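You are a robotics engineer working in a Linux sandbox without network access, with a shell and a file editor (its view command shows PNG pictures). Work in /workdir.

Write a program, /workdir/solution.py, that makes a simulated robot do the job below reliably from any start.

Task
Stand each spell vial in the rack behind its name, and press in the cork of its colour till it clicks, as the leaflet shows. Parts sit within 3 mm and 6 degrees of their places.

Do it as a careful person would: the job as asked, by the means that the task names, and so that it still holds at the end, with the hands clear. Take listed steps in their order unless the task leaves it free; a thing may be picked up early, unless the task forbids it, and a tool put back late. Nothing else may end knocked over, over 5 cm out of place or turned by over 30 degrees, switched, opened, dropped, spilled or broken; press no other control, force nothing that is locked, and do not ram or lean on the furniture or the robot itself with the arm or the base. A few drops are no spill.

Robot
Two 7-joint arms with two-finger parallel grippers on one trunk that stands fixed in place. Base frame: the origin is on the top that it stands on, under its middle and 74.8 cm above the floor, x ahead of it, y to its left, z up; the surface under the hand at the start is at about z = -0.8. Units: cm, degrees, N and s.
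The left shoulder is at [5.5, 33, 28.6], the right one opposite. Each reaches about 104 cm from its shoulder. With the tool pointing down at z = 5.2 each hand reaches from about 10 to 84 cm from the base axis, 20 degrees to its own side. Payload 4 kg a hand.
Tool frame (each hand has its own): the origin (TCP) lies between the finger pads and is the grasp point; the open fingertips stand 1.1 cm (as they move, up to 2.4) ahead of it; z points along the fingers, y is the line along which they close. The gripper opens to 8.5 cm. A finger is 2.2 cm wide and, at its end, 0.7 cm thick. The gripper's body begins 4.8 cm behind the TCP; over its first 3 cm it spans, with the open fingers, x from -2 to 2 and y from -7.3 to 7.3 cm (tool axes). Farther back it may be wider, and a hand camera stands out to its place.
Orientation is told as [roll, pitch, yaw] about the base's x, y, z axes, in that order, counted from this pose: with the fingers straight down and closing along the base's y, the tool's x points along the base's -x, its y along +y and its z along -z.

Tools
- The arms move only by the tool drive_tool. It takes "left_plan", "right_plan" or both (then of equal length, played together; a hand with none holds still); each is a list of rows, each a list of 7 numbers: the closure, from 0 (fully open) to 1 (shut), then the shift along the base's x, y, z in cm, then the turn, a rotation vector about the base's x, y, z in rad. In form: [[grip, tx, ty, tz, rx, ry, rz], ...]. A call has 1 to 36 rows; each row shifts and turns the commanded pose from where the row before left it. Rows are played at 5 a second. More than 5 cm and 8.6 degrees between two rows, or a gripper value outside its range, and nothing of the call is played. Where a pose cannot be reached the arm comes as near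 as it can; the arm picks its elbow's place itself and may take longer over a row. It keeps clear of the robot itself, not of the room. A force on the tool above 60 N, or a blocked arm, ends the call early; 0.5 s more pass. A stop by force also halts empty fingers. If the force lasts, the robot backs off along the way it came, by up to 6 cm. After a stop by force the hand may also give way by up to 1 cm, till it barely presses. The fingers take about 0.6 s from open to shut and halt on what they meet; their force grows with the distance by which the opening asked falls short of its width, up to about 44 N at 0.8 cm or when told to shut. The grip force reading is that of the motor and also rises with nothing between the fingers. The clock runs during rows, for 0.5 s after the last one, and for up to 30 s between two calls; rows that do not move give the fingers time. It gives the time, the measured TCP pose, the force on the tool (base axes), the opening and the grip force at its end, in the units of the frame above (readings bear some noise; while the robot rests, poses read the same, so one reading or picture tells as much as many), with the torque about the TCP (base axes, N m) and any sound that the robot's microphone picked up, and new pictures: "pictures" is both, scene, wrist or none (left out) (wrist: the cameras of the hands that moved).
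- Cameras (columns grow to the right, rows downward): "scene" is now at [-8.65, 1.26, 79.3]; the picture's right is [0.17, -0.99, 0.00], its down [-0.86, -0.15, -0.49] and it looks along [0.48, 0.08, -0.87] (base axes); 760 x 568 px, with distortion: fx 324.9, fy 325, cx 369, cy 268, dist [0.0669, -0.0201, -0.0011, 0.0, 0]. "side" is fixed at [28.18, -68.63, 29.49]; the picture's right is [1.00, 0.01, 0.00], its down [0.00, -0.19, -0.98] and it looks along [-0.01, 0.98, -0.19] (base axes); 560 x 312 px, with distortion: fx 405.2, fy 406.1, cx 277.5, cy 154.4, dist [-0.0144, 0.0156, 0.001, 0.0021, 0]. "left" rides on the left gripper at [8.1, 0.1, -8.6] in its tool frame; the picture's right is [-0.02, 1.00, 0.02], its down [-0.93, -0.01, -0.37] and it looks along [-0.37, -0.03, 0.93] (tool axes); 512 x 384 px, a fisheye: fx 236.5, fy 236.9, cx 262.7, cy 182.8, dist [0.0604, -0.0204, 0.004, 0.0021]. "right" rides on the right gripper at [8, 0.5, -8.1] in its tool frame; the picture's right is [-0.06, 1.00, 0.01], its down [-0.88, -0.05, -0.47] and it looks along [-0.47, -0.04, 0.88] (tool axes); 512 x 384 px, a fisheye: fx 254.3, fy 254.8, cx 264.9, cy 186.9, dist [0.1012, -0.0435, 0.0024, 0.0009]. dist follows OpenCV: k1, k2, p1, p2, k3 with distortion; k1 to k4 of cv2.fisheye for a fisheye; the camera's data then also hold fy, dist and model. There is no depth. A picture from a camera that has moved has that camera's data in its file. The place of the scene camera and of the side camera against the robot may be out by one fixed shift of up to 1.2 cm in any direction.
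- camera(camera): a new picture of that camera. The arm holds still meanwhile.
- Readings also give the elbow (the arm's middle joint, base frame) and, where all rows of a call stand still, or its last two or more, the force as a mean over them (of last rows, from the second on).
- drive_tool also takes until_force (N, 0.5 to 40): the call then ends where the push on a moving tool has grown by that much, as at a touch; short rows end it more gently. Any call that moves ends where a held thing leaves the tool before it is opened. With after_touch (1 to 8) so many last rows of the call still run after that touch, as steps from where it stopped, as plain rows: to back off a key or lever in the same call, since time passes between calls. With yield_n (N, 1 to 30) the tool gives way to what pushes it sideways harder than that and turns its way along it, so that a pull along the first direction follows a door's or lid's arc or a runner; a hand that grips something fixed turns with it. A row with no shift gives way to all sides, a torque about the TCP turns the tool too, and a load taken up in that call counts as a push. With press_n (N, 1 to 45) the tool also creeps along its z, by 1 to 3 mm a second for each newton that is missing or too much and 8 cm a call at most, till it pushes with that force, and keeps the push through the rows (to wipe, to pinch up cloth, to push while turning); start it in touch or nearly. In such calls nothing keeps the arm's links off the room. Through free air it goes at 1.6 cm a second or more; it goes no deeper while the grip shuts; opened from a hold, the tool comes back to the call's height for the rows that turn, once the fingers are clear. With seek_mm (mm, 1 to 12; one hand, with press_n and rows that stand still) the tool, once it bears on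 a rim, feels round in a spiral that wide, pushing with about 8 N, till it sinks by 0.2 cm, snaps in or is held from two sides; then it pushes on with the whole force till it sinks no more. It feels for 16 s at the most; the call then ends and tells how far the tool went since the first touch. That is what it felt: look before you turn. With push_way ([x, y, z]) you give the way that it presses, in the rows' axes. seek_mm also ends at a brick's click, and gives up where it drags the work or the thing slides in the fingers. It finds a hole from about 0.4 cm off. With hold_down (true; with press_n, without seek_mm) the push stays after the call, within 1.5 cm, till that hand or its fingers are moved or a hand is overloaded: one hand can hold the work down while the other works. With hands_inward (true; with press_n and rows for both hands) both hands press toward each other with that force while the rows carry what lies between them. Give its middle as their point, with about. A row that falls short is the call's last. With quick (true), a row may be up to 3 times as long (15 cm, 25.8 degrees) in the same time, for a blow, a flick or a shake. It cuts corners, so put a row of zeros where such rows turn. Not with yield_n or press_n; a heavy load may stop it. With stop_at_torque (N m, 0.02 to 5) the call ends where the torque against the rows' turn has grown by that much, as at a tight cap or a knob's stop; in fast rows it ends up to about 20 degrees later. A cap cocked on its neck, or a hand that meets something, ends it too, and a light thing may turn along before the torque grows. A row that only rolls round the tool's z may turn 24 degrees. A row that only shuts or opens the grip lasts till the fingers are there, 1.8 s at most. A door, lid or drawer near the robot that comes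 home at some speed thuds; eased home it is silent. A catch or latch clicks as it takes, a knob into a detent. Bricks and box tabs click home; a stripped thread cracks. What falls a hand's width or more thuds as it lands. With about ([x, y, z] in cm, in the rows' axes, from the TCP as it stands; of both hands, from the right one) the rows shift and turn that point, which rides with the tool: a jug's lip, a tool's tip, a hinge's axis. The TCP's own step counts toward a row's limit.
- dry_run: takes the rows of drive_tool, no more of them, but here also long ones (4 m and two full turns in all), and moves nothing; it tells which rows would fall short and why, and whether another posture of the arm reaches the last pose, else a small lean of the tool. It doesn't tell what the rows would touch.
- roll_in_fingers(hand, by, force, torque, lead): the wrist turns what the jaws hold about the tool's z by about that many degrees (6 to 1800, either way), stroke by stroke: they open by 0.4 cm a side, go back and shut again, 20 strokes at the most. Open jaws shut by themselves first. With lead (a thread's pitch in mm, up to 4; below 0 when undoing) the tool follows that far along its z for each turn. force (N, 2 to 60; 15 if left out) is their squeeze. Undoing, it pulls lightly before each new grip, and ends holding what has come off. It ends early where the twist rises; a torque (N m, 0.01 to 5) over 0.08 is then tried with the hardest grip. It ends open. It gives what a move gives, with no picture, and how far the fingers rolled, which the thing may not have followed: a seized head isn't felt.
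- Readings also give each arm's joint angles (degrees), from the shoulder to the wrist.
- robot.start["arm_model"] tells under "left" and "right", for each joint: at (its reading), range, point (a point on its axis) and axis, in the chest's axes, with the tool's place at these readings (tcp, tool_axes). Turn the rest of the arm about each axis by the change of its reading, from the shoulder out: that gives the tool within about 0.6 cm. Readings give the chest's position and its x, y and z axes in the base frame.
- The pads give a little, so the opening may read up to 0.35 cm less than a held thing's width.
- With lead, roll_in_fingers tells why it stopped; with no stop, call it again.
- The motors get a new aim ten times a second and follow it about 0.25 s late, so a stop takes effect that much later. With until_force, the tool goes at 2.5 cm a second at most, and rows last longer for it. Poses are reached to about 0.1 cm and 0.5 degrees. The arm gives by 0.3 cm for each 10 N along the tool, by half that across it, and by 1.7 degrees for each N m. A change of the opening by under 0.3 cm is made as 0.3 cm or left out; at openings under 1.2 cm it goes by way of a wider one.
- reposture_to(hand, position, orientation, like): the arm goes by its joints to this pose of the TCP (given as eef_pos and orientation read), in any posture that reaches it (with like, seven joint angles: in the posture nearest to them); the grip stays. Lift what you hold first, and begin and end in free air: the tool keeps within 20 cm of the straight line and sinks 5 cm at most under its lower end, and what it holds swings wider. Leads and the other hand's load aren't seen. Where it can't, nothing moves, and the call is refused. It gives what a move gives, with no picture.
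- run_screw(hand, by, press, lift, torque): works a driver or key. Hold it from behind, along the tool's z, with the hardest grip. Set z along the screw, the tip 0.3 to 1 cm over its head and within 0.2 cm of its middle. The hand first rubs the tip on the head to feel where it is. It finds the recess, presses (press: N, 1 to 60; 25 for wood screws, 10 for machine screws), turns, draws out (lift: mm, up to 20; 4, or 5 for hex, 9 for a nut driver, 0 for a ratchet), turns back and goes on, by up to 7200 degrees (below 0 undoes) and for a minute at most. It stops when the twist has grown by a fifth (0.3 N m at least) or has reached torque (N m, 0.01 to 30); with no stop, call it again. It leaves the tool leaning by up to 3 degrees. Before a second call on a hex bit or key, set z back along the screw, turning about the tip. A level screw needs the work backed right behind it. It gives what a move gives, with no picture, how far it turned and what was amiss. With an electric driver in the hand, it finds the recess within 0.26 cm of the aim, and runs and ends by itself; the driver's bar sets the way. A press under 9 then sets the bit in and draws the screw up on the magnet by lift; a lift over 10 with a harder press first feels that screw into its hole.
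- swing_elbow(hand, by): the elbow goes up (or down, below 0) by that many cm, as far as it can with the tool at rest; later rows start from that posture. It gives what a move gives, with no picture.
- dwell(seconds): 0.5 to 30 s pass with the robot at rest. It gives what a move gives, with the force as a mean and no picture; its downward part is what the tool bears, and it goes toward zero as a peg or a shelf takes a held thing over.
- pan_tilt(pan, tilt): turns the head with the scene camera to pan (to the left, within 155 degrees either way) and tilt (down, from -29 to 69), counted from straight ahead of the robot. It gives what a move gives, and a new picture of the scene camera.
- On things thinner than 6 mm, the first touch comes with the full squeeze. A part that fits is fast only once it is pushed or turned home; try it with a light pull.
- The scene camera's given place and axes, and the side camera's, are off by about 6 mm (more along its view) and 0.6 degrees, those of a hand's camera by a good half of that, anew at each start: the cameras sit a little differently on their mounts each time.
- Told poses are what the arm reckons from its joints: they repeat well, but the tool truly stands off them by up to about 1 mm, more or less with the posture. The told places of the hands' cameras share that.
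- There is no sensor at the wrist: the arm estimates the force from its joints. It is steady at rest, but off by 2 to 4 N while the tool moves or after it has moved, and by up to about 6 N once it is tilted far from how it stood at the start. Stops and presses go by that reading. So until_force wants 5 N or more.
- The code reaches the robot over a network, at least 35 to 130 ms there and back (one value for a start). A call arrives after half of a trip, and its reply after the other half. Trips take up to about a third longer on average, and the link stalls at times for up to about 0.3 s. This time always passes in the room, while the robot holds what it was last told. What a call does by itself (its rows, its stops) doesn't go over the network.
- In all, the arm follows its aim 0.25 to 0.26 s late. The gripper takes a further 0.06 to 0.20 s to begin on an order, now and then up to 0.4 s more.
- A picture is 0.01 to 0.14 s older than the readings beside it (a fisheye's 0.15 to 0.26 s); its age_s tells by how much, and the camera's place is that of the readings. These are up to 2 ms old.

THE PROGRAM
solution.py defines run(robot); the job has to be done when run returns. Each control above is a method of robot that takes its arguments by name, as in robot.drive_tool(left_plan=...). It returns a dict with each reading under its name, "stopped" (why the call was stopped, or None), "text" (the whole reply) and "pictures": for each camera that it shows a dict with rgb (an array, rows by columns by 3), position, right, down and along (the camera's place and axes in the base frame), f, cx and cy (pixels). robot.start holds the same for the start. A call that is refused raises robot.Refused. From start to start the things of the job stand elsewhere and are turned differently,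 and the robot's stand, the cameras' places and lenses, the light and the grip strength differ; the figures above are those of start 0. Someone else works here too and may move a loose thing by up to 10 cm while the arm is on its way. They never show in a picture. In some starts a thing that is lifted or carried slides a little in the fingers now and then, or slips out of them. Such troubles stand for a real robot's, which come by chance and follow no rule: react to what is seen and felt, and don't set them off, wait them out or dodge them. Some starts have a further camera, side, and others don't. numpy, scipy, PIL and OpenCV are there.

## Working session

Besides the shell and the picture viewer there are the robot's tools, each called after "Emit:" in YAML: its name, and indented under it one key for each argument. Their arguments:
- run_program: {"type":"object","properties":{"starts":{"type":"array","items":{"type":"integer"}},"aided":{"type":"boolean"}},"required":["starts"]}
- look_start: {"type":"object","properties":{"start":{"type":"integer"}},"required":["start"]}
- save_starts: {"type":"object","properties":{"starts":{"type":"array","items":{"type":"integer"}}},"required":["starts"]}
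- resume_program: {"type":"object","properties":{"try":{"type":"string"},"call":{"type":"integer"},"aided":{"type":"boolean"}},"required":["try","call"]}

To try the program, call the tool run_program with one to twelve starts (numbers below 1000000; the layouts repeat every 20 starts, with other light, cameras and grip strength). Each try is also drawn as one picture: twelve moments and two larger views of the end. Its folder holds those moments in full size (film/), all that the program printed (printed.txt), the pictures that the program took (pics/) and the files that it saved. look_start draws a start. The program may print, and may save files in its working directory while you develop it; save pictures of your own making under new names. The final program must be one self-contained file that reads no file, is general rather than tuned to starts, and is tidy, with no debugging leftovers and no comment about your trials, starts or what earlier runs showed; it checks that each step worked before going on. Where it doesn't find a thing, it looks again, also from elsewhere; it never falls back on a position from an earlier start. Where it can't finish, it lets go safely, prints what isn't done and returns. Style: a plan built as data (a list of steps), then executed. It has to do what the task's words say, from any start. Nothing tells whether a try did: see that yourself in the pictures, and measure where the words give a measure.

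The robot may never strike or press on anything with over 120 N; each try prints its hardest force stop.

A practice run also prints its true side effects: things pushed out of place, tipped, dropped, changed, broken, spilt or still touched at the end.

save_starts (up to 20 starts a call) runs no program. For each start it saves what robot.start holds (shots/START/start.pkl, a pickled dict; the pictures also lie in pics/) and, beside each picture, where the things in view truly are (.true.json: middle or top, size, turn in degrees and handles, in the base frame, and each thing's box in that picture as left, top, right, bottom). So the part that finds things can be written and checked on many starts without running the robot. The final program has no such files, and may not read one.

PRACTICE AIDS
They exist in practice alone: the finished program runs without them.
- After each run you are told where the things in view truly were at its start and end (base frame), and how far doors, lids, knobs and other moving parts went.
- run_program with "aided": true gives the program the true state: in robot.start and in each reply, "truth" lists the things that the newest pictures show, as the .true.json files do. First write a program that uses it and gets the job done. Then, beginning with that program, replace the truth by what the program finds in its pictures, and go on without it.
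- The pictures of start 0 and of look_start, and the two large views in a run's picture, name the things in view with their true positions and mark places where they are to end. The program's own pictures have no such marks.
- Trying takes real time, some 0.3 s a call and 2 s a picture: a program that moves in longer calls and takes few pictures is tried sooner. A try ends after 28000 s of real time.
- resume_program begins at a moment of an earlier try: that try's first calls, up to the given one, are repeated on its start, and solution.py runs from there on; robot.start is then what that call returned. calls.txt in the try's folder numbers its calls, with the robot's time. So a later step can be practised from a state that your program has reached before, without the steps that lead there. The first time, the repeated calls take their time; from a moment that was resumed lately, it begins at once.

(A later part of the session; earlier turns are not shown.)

```bash
cd /workdir && ls -la . src dev runs | head -100 && cat src/10_head.py
```

```text
.:
total 60
drwxr-xr-x  8 agent agent  4096 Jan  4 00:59 .
drwxr-xr-x 22 root  root   4096 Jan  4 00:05 ..
drwxr-xr-x  2 agent agent  4096 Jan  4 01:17 dev
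drwxr-xr-x  2 agent agent  4096 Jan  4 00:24 pics
drwxr-xr-x 18 agent agent  4096 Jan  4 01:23 runs
drwxr-xr-x 42 agent agent  4096 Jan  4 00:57 shots
-rw-r--r--  1 agent agent 26969 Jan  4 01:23 solution.py
drwxr-xr-x  2 agent agent  4096 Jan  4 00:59 src
drwxr-xr-x  3 agent agent  4096 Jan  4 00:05 start0

dev:
total 56
drwxr-xr-x 2 agent agent  4096 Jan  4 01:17 .
drwxr-xr-x 8 agent agent  4096 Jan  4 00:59 ..
-rw-r--r-- 1 agent agent 11071 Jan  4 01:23 aided.py
-rw-r--r-- 1 agent agent  1774 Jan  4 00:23 base.py
-rw-r--r-- 1 agent agent  1811 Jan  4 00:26 cam.py
-rw-r--r-- 1 agent agent  1886 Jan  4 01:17 exp_press.py
-rw-r--r-- 1 agent agent   618 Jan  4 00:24 mont.py
-rw-r--r-- 1 agent agent   597 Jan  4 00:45 t1.py
-rw-r--r-- 1 agent agent  2545 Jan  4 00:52 t2.py
-rw-r--r-- 1 agent agent  1401 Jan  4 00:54 t3.py
-rw-r--r-- 1 agent agent   768 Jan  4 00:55 t4.py
-rw-r--r-- 1 agent agent   763 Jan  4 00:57 t5.py

runs:
total 72
drwxr-xr-x 18 agent agent 4096 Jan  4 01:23 .
drwxr-xr-x  8 agent agent 4096 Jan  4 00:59 ..
drwxr-xr-x  4 agent agent 4096 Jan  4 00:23 002_start0
drwxr-xr-x  4 agent agent 4096 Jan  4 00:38 003_start0
drwxr-xr-x  4 agent agent 4096 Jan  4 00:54 004_start0
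drwxr-xr-x  4 agent agent 4096 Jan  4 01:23 006_start0
drwxr-xr-x  4 agent agent 4096 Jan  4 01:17 006_start5
drwxr-xr-x  4 agent agent 4096 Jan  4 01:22 007_start0
drwxr-xr-x  4 agent agent 4096 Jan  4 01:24 008_start1
drwxr-xr-x  4 agent agent 4096 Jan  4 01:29 008_start11
drwxr-xr-x  4 agent agent 4096 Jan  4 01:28 008_start12
drwxr-xr-x  4 agent agent 4096 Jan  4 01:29 008_start2
drwxr-xr-x  4 agent agent 4096 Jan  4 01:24 008_start3
drwxr-xr-x  4 agent agent 4096 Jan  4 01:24 008_start4
drwxr-xr-x  4 agent agent 4096 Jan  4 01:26 008_start5
drwxr-xr-x  4 agent agent 4096 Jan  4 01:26 008_start6
drwxr-xr-x  4 agent agent 4096 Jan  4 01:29 008_start7
drwxr-xr-x  4 agent agent 4096 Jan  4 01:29 008_start9

src:
total 24
drwxr-xr-x 2 agent agent  4096 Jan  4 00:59 .
drwxr-xr-x 8 agent agent  4096 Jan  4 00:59 ..
-rw-r--r-- 1 agent agent  3786 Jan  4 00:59 10_head.py
-rw-r--r-- 1 agent agent 12112 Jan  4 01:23 40_motion.py
"""Stand six spell vials in their rack and press in their corks (cm, degrees, N)."""
import copy
from dataclasses import dataclass, field, replace

import cv2
import numpy as np
from scipy.optimize import least_squares, linear_sum_assignment
from scipy.spatial.transform import Rotation

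COLOUR_OF = {"salt": "black", "ash": "white", "sage": "green",
             "rose": "red", "lavender": "purple", "marigold": "yellow"}
NAMES = list(COLOUR_OF)

# The kit's measures. Heights count from a part's foot; the rack's frame lies in the middle of
# its top, with u along the row of holes and v from the names toward the holes.
RACK_HALF, RACK_HEIGHT = (16.0, 4.25), 3.6
HOLE_U, HOLE_V, HOLE_RADIUS, HOLE_DEPTH = np.arange(-12.5, 13, 5), 1.6, 1.3, 2.6
HEIGHT = {"vial": 7.5, "cork": 2.4}
RADIUS = {"vial": 1.25, "cork": 1.3}
PLUG_LENGTH = 1.1
LEAFLET_HALF, LEAFLET_SLOPE, LEAFLET_LEAN = 21.0, 29.7, 28.0

UP = np.array([0.0, 0.0, 1.0])


class Trouble(Exception):
    """A step did not go as planned."""


def wrap(angle):
    return (angle + 180.0) % 360.0 - 180.0


def heading(yaw):
    return np.array([np.cos(np.radians(yaw)), np.sin(np.radians(yaw)), 0.0])


def bearing(vector):
    return float(np.degrees(np.arctan2(vector[1], vector[0])))


def unit(vectors):
    return vectors / (np.linalg.norm(vectors, axis=-1, keepdims=True) + 1e-12)


def angle_between(a, b):
    return float(np.degrees(np.arccos(np.clip(unit(a) @ unit(b), -1, 1))))


def apart(a, b):
    """Distance as seen from above."""
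    return float(np.hypot(a[0] - b[0], a[1] - b[1]))


@dataclass
class Frame:
    """A level frame: u points along its yaw, v to the left of that."""
    origin: np.ndarray
    yaw: float

    def at(self, u, v, w=0.0):
        u, v, w = (np.asarray(a, float)[..., None] for a in (u, v, w))
        return self.origin + u * heading(self.yaw) + v * heading(self.yaw + 90) + w * UP

    def local(self, points):
        offset = points - self.origin
        return offset @ heading(self.yaw), offset @ heading(self.yaw + 90)


@dataclass
class Part:
    """A vial or a cork: the middle of its foot, and its axis from foot to top."""
    kind: str
    foot: np.ndarray
    axis: np.ndarray = field(default_factory=UP.copy)

    def at(self, height):
        return self.foot + np.asarray(height, float)[..., None] * self.axis

    @property
    def middle(self):
        return self.at(HEIGHT[self.kind] / 2)

    def spheres(self):
        heights = np.linspace(0.6, HEIGHT[self.kind] - 0.6, 7 if self.kind == "vial" else 2)
        return np.c_[self.at(heights), np.full(len(heights), RADIUS[self.kind] + 0.1)]


@dataclass
class Pose:
    """A pose of the TCP: tilted about the line along which the fingers close, then turned."""
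    pos: np.ndarray
    yaw: float
    tilt: float = 0.0
    roll: float = 0.0

    @property
    def turn(self):
        return Rotation.from_euler("xyz", [self.roll, self.tilt, self.yaw], degrees=True)

    @property
    def axes(self):
        """The tool's x, y and z as columns."""
        angles = np.radians([self.roll, self.tilt, self.yaw])
        (cr, cp, cy), (sr, sp, sy) = np.cos(angles), np.sin(angles)
        return np.array([[-cy * cp, cy * sp * sr - sy * cr, -cy * sp * cr - sy * sr],
                         [-sy * cp, sy * sp * sr + cy * cr, cy * sr - sy * sp * cr],
                         [sp, cp * sr, -cp * cr]])

    def shifted(self, shift):
        return replace(self, pos=self.pos + shift)

    def backed(self, distance):
        return self.shifted(-distance * self.axes[:, 2])

    def to_base(self, part):
        return Part(part.kind, self.pos + self.axes @ part.foot, self.axes @ part.axis)

    def to_tool(self, part):
        return Part(part.kind, (part.foot - self.pos) @ self.axes, part.axis @ self.axes)
```

```bash
cd /workdir && cat src/40_motion.py
```

```text
# ---------------------------------------------------------------- the arms

FULL_GAP = 8.55
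READY_BENDS = (15.0, 85.0, 80.0)    # shoulder, elbow, wrist: tool down, above the leaflet's height
PARKED_BENDS = (2.0, 45.0, 108.0)   # folded up, out of the other arm's way


def tip_length(gap):
    """How far the fingertips stand ahead of the TCP at an opening."""
    return np.sqrt(5.7 ** 2 - (gap / 2 - 0.6) ** 2) - 3.3


def hand_boxes(gap):
    """The hand's outline as rounded boxes (middle, half size, rounding) in the tool frame."""
    tip, pad = tip_length(gap), gap / 2
    finger = [(-1.1, 1.1, pad, pad + 0.9, tip - 1.2, tip, 0),
              (-1.1, 1.1, pad, pad + 1.5, tip - 3.8, tip - 1.2, 0),
              (-1.8, 1.8, pad, pad + 3.3, tip - 5.4, tip - 3.5, 0),
              (-2.0, 2.0, 0, min(pad + 4.3, 7.3), -5.0, tip - 5.4, 0),
              (-2.0, 2.0, 0, max(pad + 3.1, 6.8), -9.0, -5.0, 0)]
    boxes = np.array(finger + [(a, b, -d, -c, e, f, r) for a, b, c, d, e, f, r in finger] + [
        (0, 0, 0, 0, -22, -11, 3.9), (0, 0, 0, 0, -32, -25, 5.2),
        (-5.8, -3, -1.9, 1.9, -11.7, -7.3, 0), (3.5, 10.5, -2.2, 2.2, -12.2, -7.2, 0),
        (3.5, 8.2, -4.7, 4.7, -16, -13.3, 0)])
    low, high = boxes[:, 0:6:2], boxes[:, 1:6:2]
    return (low + high) / 2, (high - low) / 2, boxes[:, 6]


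@dataclass
class Room:
    """What a hand must keep off: spheres (x, y, z, radius) and the table's top."""
    spheres: np.ndarray
    table: float

    def clearance(self, pose, gap, load=None):
        """The least distance from the hand, and from a part that it holds, up to 4 cm."""
        middle, half, rounding = hand_boxes(gap)
        axes = pose.axes
        lowest = pose.pos[2] + middle @ axes[2] - half @ np.abs(axes[2]) - rounding - self.table
        least = min(4.0, 4 * lowest[[0, 1, 5, 6]].min(), np.delete(lowest, [0, 1, 5, 6]).min())
        local, radius = (self.spheres[:, :3] - pose.pos) @ axes, self.spheres[:, 3]
        near = (np.hypot(local[:, 0], local[:, 1]) - radius < 15) & (local[:, 2] - radius < 12)
        if near.any():
            local, radius = local[near, None], radius[near, None]
            outside = np.maximum(np.abs(local - middle) - half, 0)
            least = min(least, (np.linalg.norm(outside, axis=2) - rounding - radius).min())
            if load is not None:
                held = load.spheres()
                reach = np.linalg.norm(local - held[:, :3], axis=2) - held[:, 3] - radius
                least = min(least, reach.min())
        return least


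def blend(a, b, share, turn_share=None):
    turn_share = share if turn_share is None else turn_share
    return Pose(a.pos + share * (b.pos - a.pos), a.yaw + turn_share * (b.yaw - a.yaw),
                a.tilt + turn_share * (b.tilt - a.tilt), a.roll + turn_share * (b.roll - a.roll))


def closure(gap):
    return float(np.clip(1 - gap / FULL_GAP, 0, 1))


def row_between(a, b, gap):
    return [closure(gap), *map(float, b.pos - a.pos),
            *map(float, (b.turn * a.turn.inv()).as_rotvec())]


def rows_along(path, gap, stride, swing=8.0):
    """Rows of drive_tool that lead through the poses of a path."""
    rows = []
    for a, b in zip(path, path[1:]):
        b = replace(b, yaw=a.yaw + wrap(b.yaw - a.yaw))
        turn = np.degrees((b.turn * a.turn.inv()).magnitude())
        count = int(max(np.linalg.norm(b.pos - a.pos) / stride, turn / swing)) + 1
        steps = [blend(a, b, k / count) for k in range(count + 1)]
        rows += [row_between(p, q, gap) for p, q in zip(steps, steps[1:])]
    return rows


class Link:
    """The robot with its newest readings."""

    def __init__(self, robot):
        self.robot, self.readings = robot, dict(robot.start)

    def call(self, control, **arguments):
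        try:
            reply = getattr(self.robot, control)(**arguments)
        except self.robot.Refused as refusal:
            raise Trouble(f"{control} was refused: {refusal}") from None
        self.readings.update(reply)
        return reply


class Arm:
    """One arm: what it reaches with its elbow up, and how it gets there."""

    def __init__(self, link, hand):
        self.link, self.hand = link, hand
        self.side = 1 if hand == "left" else -1
        self.model = link.readings["arm_model"][hand]
        self.chest = np.array(link.readings["chest position"])
        points = np.array(self.model["point"] + [self.model["tcp"]]) + self.chest
        self.shoulder = np.append(points[0, :2], points[1, 2])
        self.upper, self.fore, self.wrist = np.linalg.norm(np.diff(points[1::2], axis=0), axis=1)
        self.gap = FULL_GAP
        self.load = None            # the part in the fingers, in the tool frame
        self.parked = False

    def reading(self, name):
        return self.link.readings[f"{self.hand}_{name}"]

    @property
    def pose(self):
        roll, tilt, yaw = self.reading("orientation")
        return Pose(np.array(self.reading("eef_pos"), float), yaw, tilt, roll)

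    def wrist_offset(self, pose):
        return pose.backed(self.wrist).pos - self.shoulder

    def twist(self, pose):
        """The last joint's turn from its stop, 0 to 360 degrees."""
        return (pose.yaw - bearing(self.wrist_offset(pose))) % 360

    def strain(self, pose):
        """How awkward a pose is for the arm: 0 if easy, infinite if out of reach."""
        offset = self.wrist_offset(pose)
        span, out = np.linalg.norm(offset), np.hypot(offset[0], offset[1])
        if not 28.2 < span < 72.0 or out < 20:
            return np.inf
        rise = np.arctan2(offset[2], out) + np.arccos(
            (self.upper ** 2 + span ** 2 - self.fore ** 2) / (2 * self.upper * span))
        elbow = self.upper * (np.cos(rise) * heading(bearing(offset)) + np.sin(rise) * UP)
        bend = angle_between(offset - elbow, pose.axes[:, 2])
        slack = abs(wrap(self.twist(pose)))
        if bend > 110 or slack < 12:
            return np.inf
        return (max(33 - span, span - 68, 0) / 4 + max(22 - bend, bend - 100, 0) / 12
                + max(35 - slack, 0) / 20)

    def route(self, start, goal, room, gap, load=None):
        """The shortest clear path, up, across and down, between two poses; None if there is none."""
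        swept = wrap(bearing(self.wrist_offset(goal)) - bearing(self.wrist_offset(start)))
        goal = replace(goal, yaw=start.yaw + swept + self.twist(goal) - self.twist(start))
        margin = min(1.5, *(room.clearance(p, gap, load) - 0.3 for p in (start, goal)))
        turn = max(abs(goal.yaw - start.yaw), abs(goal.tilt - start.tilt))
        for lift in (0, 1.5, 3, 5, 7, 10, 14, 19, 25):
            level = max(start.pos[2], goal.pos[2]) + lift
            a, b = (p.shifted((level - p.pos[2]) * UP) for p in (start, goal))
            for corners in ([], [(0.5, 0), (0.5, 1)], [(0, 1)], [(1, 0)]):
                corners, path = np.array([(0, 0), *corners, (1, 1)], float), [a]
                for c, d in zip(corners, corners[1:]):
                    count = int(max((d - c) * (apart(a.pos, b.pos) / 3.4, turn / 7.4))) + 1
                    path += [self.in_reach(blend(a, b, *s)) for s in np.linspace(c, d, count + 1)[1:]]
                if all(self.strain(p) < np.inf and room.clearance(p, gap, load) >= margin
                       for p in path[1:]):
                    return [start] + path + [goal]
        return None

    def in_reach(self, pose):
        """The pose, moved outward if it lies too near the shoulder."""
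        offset = self.wrist_offset(pose)
        least = np.sqrt(max(29.0 ** 2 - offset[2] ** 2, 21.0 ** 2))
        return pose.shifted(max(least - np.hypot(*offset[:2]), 0) * heading(bearing(offset)))

    def can_follow(self, path):
        """Ask the robot whether the arm gets along a path."""
        keep = np.unique(np.linspace(0, len(path) - 1, 36).round().astype(int))
        rows = [row_between(path[i], path[j], self.gap) for i, j in zip(keep, keep[1:])]
        return "fall short" not in self.link.call("dry_run", **{f"{self.hand}_plan": rows})["text"]

    def play(self, rows, picture=False, **options):
        """Play rows till they end or are stopped. A picture is taken once the hand is at rest."""
        rows = rows + self.still(3 if picture else 0)
        while True:
            batch, rows = rows[:36], rows[36:]
            if picture and not rows:
                options["pictures"] = "wrist"
            reply = self.link.call("drive_tool", **{f"{self.hand}_plan": batch}, **options)
            if reply["stopped"] or not rows:
                return reply

    def still(self, count):
        return [[closure(self.gap)] + [0.0] * 6 for _ in range(count)]

    def follow(self, path, stride=3.6, **options):
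        """Move through poses, and make sure that the hand arrived."""
        reply = self.play(rows_along([self.pose] + path, self.gap, stride), **options)
        if reply["stopped"]:
            raise Trouble(f"the {self.hand} arm was {reply['stopped']}")
        miss = self.pose.turn * path[-1].turn.inv()
        if np.linalg.norm(self.pose.pos - path[-1].pos) > 0.8 or np.degrees(miss.magnitude()) > 3:
            raise Trouble(f"the {self.hand} arm fell short of its goal")
        return reply

    def travel(self, goal, room, **options):
        gap = self.gap if self.load is None else 2 * RADIUS[self.load.kind]
        path = self.route(self.pose, goal, room, gap, self.load)
        if path is None:
            raise Trouble(f"the {self.hand} arm has no clear way to its goal")
        return self.follow(path[1:], **options)

    def lower(self, depth, force, stride=0.3):
        """Go down till something is touched; tells whether it was."""
        path = [self.pose, self.pose.shifted(-depth * UP)]
        return bool(self.play(rows_along(path, self.gap, stride), until_force=force)["stopped"])

    def set_gap(self, gap, **options):
        self.gap = gap
        return self.play(self.still(2), **options)

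    def fold(self, azimuth, bends, last_joint):
        """Go by the joints to the elbow-up posture in the upright plane of an azimuth."""
        joints = [-self.side * azimuth, bends[0], 0.0, bends[1], 0.0, bends[2], last_joint]
        place, axes = np.array(self.model["tcp"]), Rotation.from_matrix(
            np.array(self.model["tool_axes"]).T * [-1, 1, -1])
        for k in reversed(range(7)):
            turn = Rotation.from_rotvec(
                unit(np.array(self.model["axis"][k])) * (joints[k] - self.model["at"][k]), degrees=True)
            place = self.model["point"][k] + turn.apply(place - self.model["point"][k])
            axes = turn * axes
        reply = self.link.call("reposture_to", hand=self.hand, position=(place + self.chest).tolist(),
                               orientation=axes.as_euler("xyz", degrees=True).tolist(),
                               like=[float(q) for q in joints])
        if reply["stopped"]:
            raise Trouble(f"the {self.hand} arm was {reply['stopped']}")
        self.parked = bends == PARKED_BENDS


def body_spheres(arms):
    """The columns of both arms and the head's mast, with the margin that the robot keeps."""
    spheres = [(*arm.shoulder[:2], z, 5.8 if z < 20 else 7.5) for arm in arms for z in range(0, 60, 3)]
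    spheres += [(0, 0, 0, 6.5), (0, 0, 3, 6.3)] + [(x, y, 9, 1.9) for x in (0, 2, 4, 6) for y in (-1.3, 1.3)]
    return np.array(spheres + [(-0.25 * (z - 10), 0, z, 3.5) for z in range(10, 60, 3)], float)


def rack_spheres(rack):
    u, v = np.meshgrid(np.linspace(-15.5, 15.5, 32), np.linspace(-3.75, 3.75, 6))
    return np.c_[rack.at(u.ravel(), v.ravel(), -0.55), np.full(u.size, 0.7)]


def leaflet_points(leaflet, across, along):
    """Points on the leaflet's face, whose frame lies in the middle of its lower edge."""
    lean = np.radians(LEAFLET_LEAN)
    return leaflet.at(across, along * np.sin(lean), along * np.cos(lean))


def leaflet_spheres(leaflet):
    u, s = np.meshgrid(np.linspace(-LEAFLET_HALF, LEAFLET_HALF, 22), np.linspace(0, LEAFLET_SLOPE, 15))
    return np.c_[leaflet_points(leaflet, u.ravel(), s.ravel()), np.full(u.size, 0.8)]
```

```bash
cd /workdir && cat dev/aided.py
```

```text
GRIP_AT={'vial':5.3,'cork':2.1}
def grasp_pose(part,yaw,tilt):
    p=Pose(part.at(GRIP_AT[part.kind]),yaw,tilt)
    return p.backed(1.0 if part.kind=='vial' else 1.25)
class Job:
    def __init__(s,robot):
        s.link=Link(robot); s.arms=[Arm(s.link,h) for h in('left','right')]; s.parts={}; s.log=[]
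        call=s.link.call
        def logged(control,**a):
            r=call(control,**a)
            ex=[l for l in r['text'].split('\n') if not l.startswith(('left_','right_','chest','head','time','left joints','right joints'))]
            if ex and ex!=['every row is in reach']: print('   ',r.get('time'),control,s.tag,[e[:170] for e in ex])
            if r['pictures']:
                s.see(r); s.log.append(dict(r,pictures={c:{k:v for k,v in p.items() if k!='rgb'} for c,p in r['pictures'].items()},tag=s.tag,readings={k:v for k,v in s.link.readings.items() if k.startswith(('left','right'))}))
            return r
        s.link.call=logged; s.tag='start'; s.see(robot.start)
    def see(s,r):
        for t in r['truth']:
            n=t['name']; c=np.array(t['centre'],float)
            if n=='vial rack':
                f=Frame(np.r_[c[:2],t['foot_top_z'][1]],t['yaw'])
                if hasattr(s,'rack') and apart(f.origin,s.rack.origin)>.15: print('RACK MOVED',s.tag,s.rack,f)
                s.rack=f; s.table=t['foot_top_z'][0]
            elif n=='leaflet': s.leaflet=Frame(np.r_[c[:2],t['foot_top_z'][0]]-9.5*heading(t['yaw']+90),t['yaw'])
            elif n.endswith((' vial',' cork')):
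                a,kind=n.split(); a={v:k for k,v in COLOUR_OF.items()}.get(a,a)
                p=Part(kind,c-UP*HEIGHT[kind]/2); p.t=t
                o=s.parts.get((kind,a))
                if o is not None and apart(o.foot,p.foot)>.3 and (kind,a)!=getattr(s,'held',None): print('MOVED',s.tag,n,o.foot,t)
                s.parts[kind,a]=p
    def room(s,*skip):
        return Room(np.vstack([body_spheres(s.arms),rack_spheres(s.rack),leaflet_spheres(s.leaflet)]+[p.spheres() for k,p in s.parts.items() if k not in skip]),s.table)
    def park(s,arm):
        if arm.parked: return
        p=arm.pose; off=arm.wrist_offset(p)
        if p.pos[2]<28:
            arm.follow([p.shifted((30-p.pos[2])*UP-max(np.hypot(*off[:2])-58,0)*heading(bearing(off)))],4.8)
        for inward in range(5,70,5):
            az=-arm.side*inward
            if arm.side*wrap(s.leaflet.yaw+90-az)>=10 and s.leaflet.local(arm.shoulder+36*heading(az))[1]<8: break
        arm.fold(az,PARKED_BENDS,arm.reading('joint angles')[6])
    def use(s,arm):
        for a in s.arms:
            if a is not arm: s.park(a)
        if arm.parked: arm.fold(bearing(s.rack.origin-arm.shoulder),READY_BENDS,130)
    def begin(s):
        for arm in s.arms[::-1]:
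            az=bearing(arm.pose.pos-arm.shoulder)
            az=-arm.side*np.clip(-arm.side*az+12,10,45)
            q=arm.reading('joint angles')
            arm.fold(az,PARKED_BENDS,q[6]); print(s.link.readings['time'],q,arm.reading('joint angles'),arm.pose)
        s.tag='scene'; s.link.call('pan_tilt',pan=bearing(s.rack.origin-[-16,0,0]),tilt=62)
        for arm in s.arms[::-1]:
            s.use(arm); s.tag='survey'; print(arm.reading('joint angles'))
            y0=s.rack.yaw+90
            for u,v,w,yaw,tilt in((-10,-3,22,10,0),(2,-6,20,20,22),(-4,0,11,70,0),(-8,-3,19,140,0),(2,-2,9,15,-18)):
                c=[Pose(s.rack.at(u*arm.side,v,w),y0+arm.side*(yaw+d),tilt*k) for d in(0,15,30,45,60) for k in (1,.5)]
                c=[arm.in_reach(p) for p in c]
                c=[p for p in c if arm.strain(p)<1.5 and s.room().clearance(p,arm.gap)>2]
                if not c: print('no view',u,v,w); continue
                try: arm.travel(c[0],s.room(),picture=True,stride=4.8)
                except Trouble as e: print('TROUBLE',e)
                print('  q',arm.reading('joint angles'))
    def places(s,arm,load,foot,room,step=15):
        tilt=-np.degrees(np.arctan2(-load.axis[0],-load.axis[2])); out=[]
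        for d in range(-180,180,step):
            p=Pose(np.zeros(3),s.rack.yaw+90+d,tilt); p=p.shifted(foot-p.to_base(load).foot)
            st=max(arm.strain(p),arm.strain(p.shifted(7*UP)))
            if st==np.inf: continue
            cl=room.clearance(p,3.8)
            if cl>.3: out.append((st+abs(d)/60+max(1-cl,0),p))
        return sorted(out,key=lambda o:o[0])
    def grasps(s,key,arm,tilts):
        part=s.parts[key]; room=s.room(key); out=[]
        for tilt in tilts:
            for d in range(-180,180,15):
                p=grasp_pose(part,s.rack.yaw+90+d,tilt)
                st=max(arm.strain(q) for q in(p,p.backed(7),p.shifted(10*UP)))
                if st==np.inf: continue
                cl=min(room.clearance(q,4.6) for q in(p,p.backed(3),p.backed(7),p.shifted(4*UP)))
                if cl>.3: out.append((st+abs(d)/90+3*max(1.3-cl,0)+abs(tilt)/15,p))
        return sorted(out,key=lambda o:o[0])
    def seat(s,key):
        foot=s.rack.at(HOLE_U[NAMES.index(key[1])],HOLE_V,-HOLE_DEPTH)
        return foot if key[0]=='vial' else s.parts['vial',key[1]].at(7.5-1.1)
    def inhand(s,arm,key):
        t=s.parts[key].t; print('   inhand',s.tag,s.link.readings['time'],((np.array(t['centre'])-arm.pose.pos)@arm.pose.axes).round(2),'tilt',t['tilt'],'gap',arm.reading('finger_gap'),'z',t['foot_top_z'],'q',arm.reading('joint angles'))
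        if arm.reading('finger_gap')<1.5: raise Trouble('lost')
    def pick(s,arm,key,cands):
        s.use(arm); arm.gap=4.6
        for c,p in cands[:10]:
            path=arm.route(arm.pose,p.backed(7),s.room(),arm.gap)
            if path and arm.can_follow(path+[p]): break
        else: raise Trouble('no grasp')
        print(key,arm.hand,round(c,2),p)
        was=s.parts[key].foot
        s.tag=('hover',key); arm.follow(path[1:],4.8,picture=True)
        if apart(was,s.parts[key].foot)>.3: raise Trouble('moved')
        s.tag=('around',key); arm.follow([p],.5,picture=True,until_force=10)
        if apart(was,s.parts[key].foot)>.3: arm.follow([p.backed(7)]); raise Trouble('moved')
        s.tag=('gripped',key); s.held=key; arm.set_gap(0,picture=True); s.inhand(arm,key)
        arm.load=arm.pose.to_tool(s.parts[key])
        s.tag=('lift',key); arm.follow([arm.pose.shifted(3*UP)],1.5)
    def do(s,key):
        skip=[key,('vial',key[1])]
        while True:
            if s.parts[key].t['tilt']>10: raise Trouble('lies')
            opts=[]
            for arm in s.arms:
                g=s.grasps(key,arm,[0,15,-15,25,-25]); g=[c for c in g if c[1].tilt==g[0][1].tilt]
                pl=g and s.places(arm,g[0][1].to_tool(s.parts[key]),s.seat(key),s.room(*skip))
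                if pl: opts.append((g[0][0]+pl[0][0]+.8*arm.parked,arm,g))
            if opts: break
            opts=[(g[0][0],arm,g) for arm in s.arms for g in [s.grasps(key,arm,[0,15,-15,25,-25,35,-35])] if g]
            if not opts: raise Trouble('no way')
            _,arm,g=min(opts,key=lambda o:o[0]); s.pick(arm,key,g)
            room=s.room(key); best=None
            for u in range(-21,22,3):
                for v in (-9,-12,-15):
                    f=s.rack.at(u,v,-3.6); free=(np.linalg.norm(room.spheres[:,:2]-f[:2],axis=1)-room.spheres[:,3]).min()
                    if free<3 or min(a.strain(Pose(f+6*UP,bearing(f-a.shoulder)+90)) for a in s.arms)>.5: continue
                    pl=s.places(arm,arm.load,f,room,30)
                    if pl:
                        c=pl[0][0]+max(6-free,0)/2+apart(f,arm.pose.pos)/30
                        if best is None or c<best[0]: best=(c,pl[0][1])
            print('  relocate',best)
            s.tag=('aside',key); arm.travel(best[1].shifted(1.5*UP),room,picture=True); s.inhand(arm,key)
            arm.lower(2.5,6); arm.set_gap(4.6); arm.load=None
            s.tag=('left',key); arm.follow([arm.pose.backed(7)],picture=True); s.held=None
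        _,arm,g=min(opts,key=lambda o:o[0]); s.pick(arm,key,g)
        p=s.places(arm,arm.load,s.seat(key),s.room(*skip))[0][1]
        dep=2.6 if key[0]=='vial' else 1.1
        s.tag=('over',key); arm.travel(p.shifted((dep+2.5)*UP),s.room(key),picture=True); s.inhand(arm,key)
        arm.load=arm.pose.to_tool(s.parts[key]); p=arm.pose.shifted(s.seat(key)-s.parts[key].foot)
        s.tag=('near',key); arm.follow([p.shifted((dep+.6)*UP)],1,picture=True); s.inhand(arm,key)
        s.tag=('insert',key)
        if key[0]=='vial':
            arm.lower(dep+1.2,7); print('   left',round(arm.pose.pos[2]-p.pos[2],2))
            if arm.pose.pos[2]-p.pos[2]>.8: arm.play(arm.still(3),press_n=10,seek_mm=5,push_way=[0,0,-1])
        else:
            arm.lower(dep+1.2,7); print('   left',round(arm.pose.pos[2]-p.pos[2],2))
            if arm.pose.pos[2]-p.pos[2]>.7: arm.play(arm.still(3),press_n=10,seek_mm=5,push_way=[0,0,-1])
        arm.set_gap(3.8); arm.load=None
        s.tag=('done',key); arm.follow([arm.pose.backed(6)],picture=True); s.held=None
        if key[0]=='cork' and abs(s.parts[key].foot[2]-s.seat(key)[2])<.4:
            s.tag=('press',key); arm.set_gap(0); q=Pose(s.seat(key)+4.8*UP,p.yaw)
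            if arm.strain(q)==np.inf:
                arm=[a for a in s.arms if a is not arm][0]; s.use(arm); arm.set_gap(0); q=Pose(q.pos,s.rack.yaw+90)
            arm.travel(q.shifted(1.5*UP),s.room()); arm.lower(2.5,7); tot=np.zeros(3); print('   top',round(arm.pose.pos[2]-q.pos[2],2))
            for k in range(10):
                f=np.array(arm.reading('contact_force')); d=np.r_[f[:2]*.02,-.35 if k else -.7]; tot+=d
                r=arm.play([[1,*(d/2),0,0,0]]*2)
                if 'snap' in r['text'] or arm.reading('contact_force')[2]>49 or r['stopped']: break
            print('   pressed',round(arm.pose.pos[2]-q.pos[2],2),arm.reading('contact_force'),tot.round(2),'SNAP' if 'snap' in r['text'] else 'NOSNAP')
            arm.play([[1,*(-tot/3),0,0,0]]*3+[[1,0,0,2,0,0,0]]*2); s.tag=('pressed',key); arm.set_gap(6,picture=True)
        print('  ->',s.parts[key].t,s.seat(key).round(2))
def run(robot):
    import pickle
    s=Job(robot)
    try:
        s.begin()
        for key in [(k,n) for k in('vial','cork') for n in NAMES]:
            if key[0]=='cork' and apart(s.parts['vial',key[1]].foot,s.seat(('vial',key[1])))>.5: continue
            for k in range(4):
                try: s.do(key); break
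                except Trouble as e:
                    print('TROUBLE',s.link.readings['time'],s.tag,e)
                    if str(e)=='lies': break
                    for arm in s.arms:
                        if not arm.parked:
                            s.tag=('trouble',key); s.link.call('dwell',seconds=1.5); s.link.call('camera',camera=arm.hand); print('  state',arm.pose,arm.reading('finger_gap'),s.parts[key].t)
                            if arm.load is not None and arm.reading('finger_gap')>1.5: return
                            arm.load=None; arm.set_gap(6); arm.follow([arm.pose.shifted(6*UP)],picture=True); s.held=None
                            s.link.call('camera',camera='scene'); print('  state',s.parts[key].t)
    finally:
        pickle.dump(s.log,open('log.pkl','wb'))
```

```bash
cd /workdir && for d in runs/008_start*; do echo == $d; grep -E "MOVED|TROUBLE|NOSNAP|relocate" $d/printed.txt | cut -c1-260; done
```

```text
== runs/008_start1
TROUBLE 73.3 survey no grasp
TROUBLE 79.0 ('trouble', ('vial', 'salt')) no grasp
TROUBLE 84.2 ('trouble', ('vial', 'salt')) no grasp
TROUBLE 89.3 ('trouble', ('vial', 'salt')) no grasp
== runs/008_start11
MOVED ('around', ('cork', 'ash')) white cork [21.9 20.1 -0.3] {'name': 'white cork', 'centre': [26.1, 15.5, 0.9], 'size': [2.6, 2.6, 2.4], 'yaw': -142.0, 'tilt': 0, 'foot_top_z': [-0.3, 2.1]}
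TROUBLE 297.6 ('around', ('cork', 'ash')) moved
== runs/008_start12
== runs/008_start2
MOVED ('around', ('cork', 'marigold')) yellow cork [37.9 -2.9 -0.7] {'name': 'yellow cork', 'centre': [40.2, -9.8, 0.5], 'size': [2.6, 2.6, 2.4], 'yaw': -60.0, 'tilt': 0, 'foot_top_z': [-0.7, 1.7]}
TROUBLE 412.6 ('around', ('cork', 'marigold')) moved
== runs/008_start3
TROUBLE 83.5 ('over', ('vial', 'salt')) the right arm has no clear way to its goal
== runs/008_start4
TROUBLE 86.5 ('over', ('vial', 'salt')) the right arm has no clear way to its goal
== runs/008_start5
TROUBLE 59.5 survey reposture_to was refused: it found no way there; nothing moved
TROUBLE 59.5 survey reposture_to was refused: it found no way there; nothing moved
TROUBLE 59.5 survey reposture_to was refused: it found no way there; nothing moved
TROUBLE 59.5 survey reposture_to was refused: it found no way there; nothing moved
TROUBLE 215.6 ('done', ('vial', 'marigold')) no grasp
TROUBLE 222.0 ('trouble', ('cork', 'ash')) no grasp
== runs/008_start6
TROUBLE 55.4 survey reposture_to was refused: it found no way there; nothing moved
TROUBLE 55.4 survey reposture_to was refused: it found no way there; nothing moved
TROUBLE 55.4 survey reposture_to was refused: it found no way there; nothing moved
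TROUBLE 55.4 survey reposture_to was refused: it found no way there; nothing moved
TROUBLE 225.6 ('done', ('vial', 'marigold')) no grasp
TROUBLE 231.1 ('trouble', ('cork', 'ash')) no grasp
== runs/008_start7
MOVED ('around', ('cork', 'rose')) red cork [22.7 17.9 -0.1] {'name': 'red cork', 'centre': [14.6, 12.9, 1.1], 'size': [2.6, 2.6, 2.4], 'yaw': -75.0, 'tilt': 0, 'foot_top_z': [-0.1, 2.3]}
TROUBLE 370.7 ('around', ('cork', 'rose')) moved
== runs/008_start9
```

```bash
cd /workdir && cat dev/cam.py dev/t2.py dev/mont.py; ls runs/008_start2 ; ls runs/008_start2/pics | head -40; cat runs/008_start2/pics/010_left.json 2>/dev/null | head -40
```

```text
import numpy as np, cv2, json, pickle
class View:
    def __init__(s,d):
        s.rgb=np.asarray(d['rgb']).astype(np.float32); s.p=np.array(d['position'],float)
        M=np.array([d['right'],d['down'],d['along']],float).T
        u,_,vt=np.linalg.svd(M); s.R=u@vt
        s.f=np.array([d['f'],d['fy']]); s.c=np.array([d['cx'],d['cy']]); s.k=np.array(d['dist'],float); s.fish=d['model']=='fisheye'
    def project(s,P):
        q=(np.asarray(P,float)-s.p)@s.R
        k=s.k
        if s.fish:
            r=np.hypot(q[...,0],q[...,1])+1e-12; t=np.arctan2(r,q[...,2]); t2=t*t
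            d=t*(1+t2*(k[0]+t2*(k[1]+t2*(k[2]+t2*k[3]))))
            return q[...,:2]*(d/r)[...,None]*s.f+s.c
        x=q[...,0]/q[...,2];y=q[...,1]/q[...,2];r2=x*x+y*y
        g=1+r2*(k[0]+r2*(k[1]+r2*k[4]))
        return np.stack([x*g+2*k[2]*x*y+k[3]*(r2+2*x*x),y*g+k[2]*(r2+2*y*y)+2*k[3]*x*y],-1)*s.f+s.c
    def ray(s,uv):
        K=np.array([[s.f[0],0,s.c[0]],[0,s.f[1],s.c[1]],[0,0,1]])
        uv=np.asarray(uv,float).reshape(-1,1,2)
        n=(cv2.fisheye.undistortPoints(uv,K,s.k) if s.fish else cv2.undistortPoints(uv,K,s.k))[:,0]
        d=np.c_[n,np.ones(len(n))]@s.R.T
        return d/np.linalg.norm(d,axis=1,keepdims=True)
    def onz(s,uv,z):
        d=s.ray(uv); return s.p+d*((z-s.p[2])/d[:,2])[:,None]
    def sample(s,P):
        uv=s.project(P).astype(np.float32)
        return cv2.remap(s.rgb,uv[...,0],uv[...,1],cv2.INTER_CUBIC)
def load(path):
    d=json.load(open(path+'.json')); d['rgb']=cv2.imread(path+'.png')[...,::-1]; return d
def truth(i):
    import glob
    th={}
    for f in glob.glob(f'/workdir/shots/{i}/pics/*.true.json'):
        for t in json.load(open(f))['things']: th[t['name']]=t
    return th
def save(p,im): cv2.imwrite('/workdir/pics/'+p,np.clip(im,0,255).astype(np.uint8)[...,::-1])
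from cam import *
import copy,sys
from scipy.optimize import least_squares
from scipy.spatial.transform import Rotation as Rot
V=[View(load(f'/workdir/runs/003_start0/pics/{n}_right')) for n in ('001','002','003','005','006','008','010')]
names='x y z yaw pitch hv hr lv0 lv1 lw cv back bias L front'.split()
g0=[36.7,9.5,2.8,-97,4.75,1.65,1.22,-3.33,-1.75,2.13,-0.65,4.05,0,15.1,-3.9]
def model(g):
    x,y,z,yaw,pitch,hv,hr,lv0,lv1,lw,cv,back,bias,L,front=g
    P=[];N=[] # N points to bright side
    for i in range(6):
        u=(i-2.5)*pitch
        for a in np.linspace(-.4,np.pi+.4,14): P.append([u+hr*np.cos(a),hv+hr*np.sin(a)]);N.append([np.cos(a),np.sin(a)])
        for s in np.linspace(-1.7,1.7,5):
            P.append([u+s,lv0]);N.append([0,1])
            if i in(0,2,3): P.append([u+s,lv1]);N.append([0,-1])
            if i in(1,5): P.append([u+s,cv]);N.append([0,-1])
            P.append([u+s,back]);N.append([0,1])
        for s in (-.4,0,.4):
            for sg in(-1,1): P.append([u+sg*lw,(lv0+lv1)/2+s]);N.append([-sg,0])
    for s in np.linspace(-3,3,7):
        for sg in (-1,1): P.append([sg*L,s]);N.append([sg,0])
    a=np.radians(yaw);M=np.array([[np.cos(a),np.sin(a),0],[-np.sin(a),np.cos(a),0]])
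    return np.array(P)@M+[x,y,z],np.array(N)@M
def adj(v,c):
    w=copy.copy(v); w.p=v.p+v.R@c[:3]; w.R=v.R@Rot.from_rotvec(np.radians(c[3:6])).as_matrix(); w.f=v.f*(1+c[6]); w.c=v.c+c[7:9]; return w
for freeint in (0,1):
  x=np.r_[np.zeros(9),g0]
  for it,reach in enumerate((7,6,4,3,2,2)):
    P,N=model(x[9:]);obs=[]
    for v in V:
        w=adj(v,x); uv=w.project(P); T=np.cross(N,[0,0,1]); t=w.project(P+.01*T)-uv; n=np.c_[-t[:,1],t[:,0]]; n/=np.linalg.norm(n,axis=1,keepdims=True)
        n*=np.sign(((w.project(P+.01*N)-uv)*n).sum(1))[:,None]
        s=np.arange(-reach-1,reach+1.01,.125); q=(uv[:,None]+s[None,:,None]*n[:,None]).astype(np.float32)
        lin=(v.rgb.mean(2)/255)
        pr=cv2.remap(cv2.GaussianBlur(lin,(0,0),.6),q[...,0],q[...,1],cv2.INTER_CUBIC)
        gr=pr[:,16:]-pr[:,:-16]; k=gr.argmax(1); ok=(gr.max(1)>.04)&(k>0)&(k<gr.shape[1]-1)&(pr.min(1)>0.01)
        obs.append((ok,uv+s[8:-8][k][:,None]*n,n))
    def res(x):
        P,N=model(x[9:])
        r=[(((adj(v,x).project(P)-m)*n).sum(1)+x[9+12])[ok] for v,(ok,m,n) in zip(V,obs)]
        return np.concatenate(r+[x[6:9]*([1e4,100,100] if not freeint else [1,.01,.01])])
    o=least_squares(res,x,loss='cauchy',f_scale=reach/6); x=o.x
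  print(np.median(abs(o.fun)),len(o.fun),x[:9].round(3),dict(zip(names,x[9:].round(3).tolist())))
import sys,cv2,numpy as np
out,cols,scale=sys.argv[1],int(sys.argv[2]),float(sys.argv[3])
ims=[]
for f in sys.argv[4:]:
    im=cv2.imread(f)
    if f.endswith(('left.png','right.png')): im=im[::-1,::-1].copy()
    if ims: im=cv2.resize(im,ims[0].shape[1::-1],interpolation=cv2.INTER_CUBIC)
    else: im=cv2.resize(im,None,fx=scale,fy=scale,interpolation=cv2.INTER_CUBIC if scale>=1 else cv2.INTER_AREA)
    cv2.putText(im,f.split('/')[-1][:-4],(4,14),0,0.5,(0,255,0),1)
    ims.append(im)
while len(ims)%cols: ims.append(ims[0]*0)
cv2.imwrite(out,np.vstack([np.hstack(ims[i:i+cols]) for i in range(0,len(ims),cols)]))
calls.txt
film
film.png
log.pkl
pics
printed.txt
solution.py
000_left.json
000_left.png
000_right.json
000_right.png
000_scene.json
000_scene.png
000_side.json
000_side.png
004_scene.json
004_scene.png
006_right.json
006_right.png
007_right.json
007_right.png
009_right.json
009_right.png
010_right.json
010_right.png
012_right.json
012_right.png
018_left.json
018_left.png
020_left.json
020_left.png
021_left.json
021_left.png
023_left.json
023_left.png
024_left.json
024_left.png
031_right.json
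031_right.png
032_right.json
032_right.png
034_right.json
034_right.png
036_right.json
036_right.png
038_right.json
038_right.png
```

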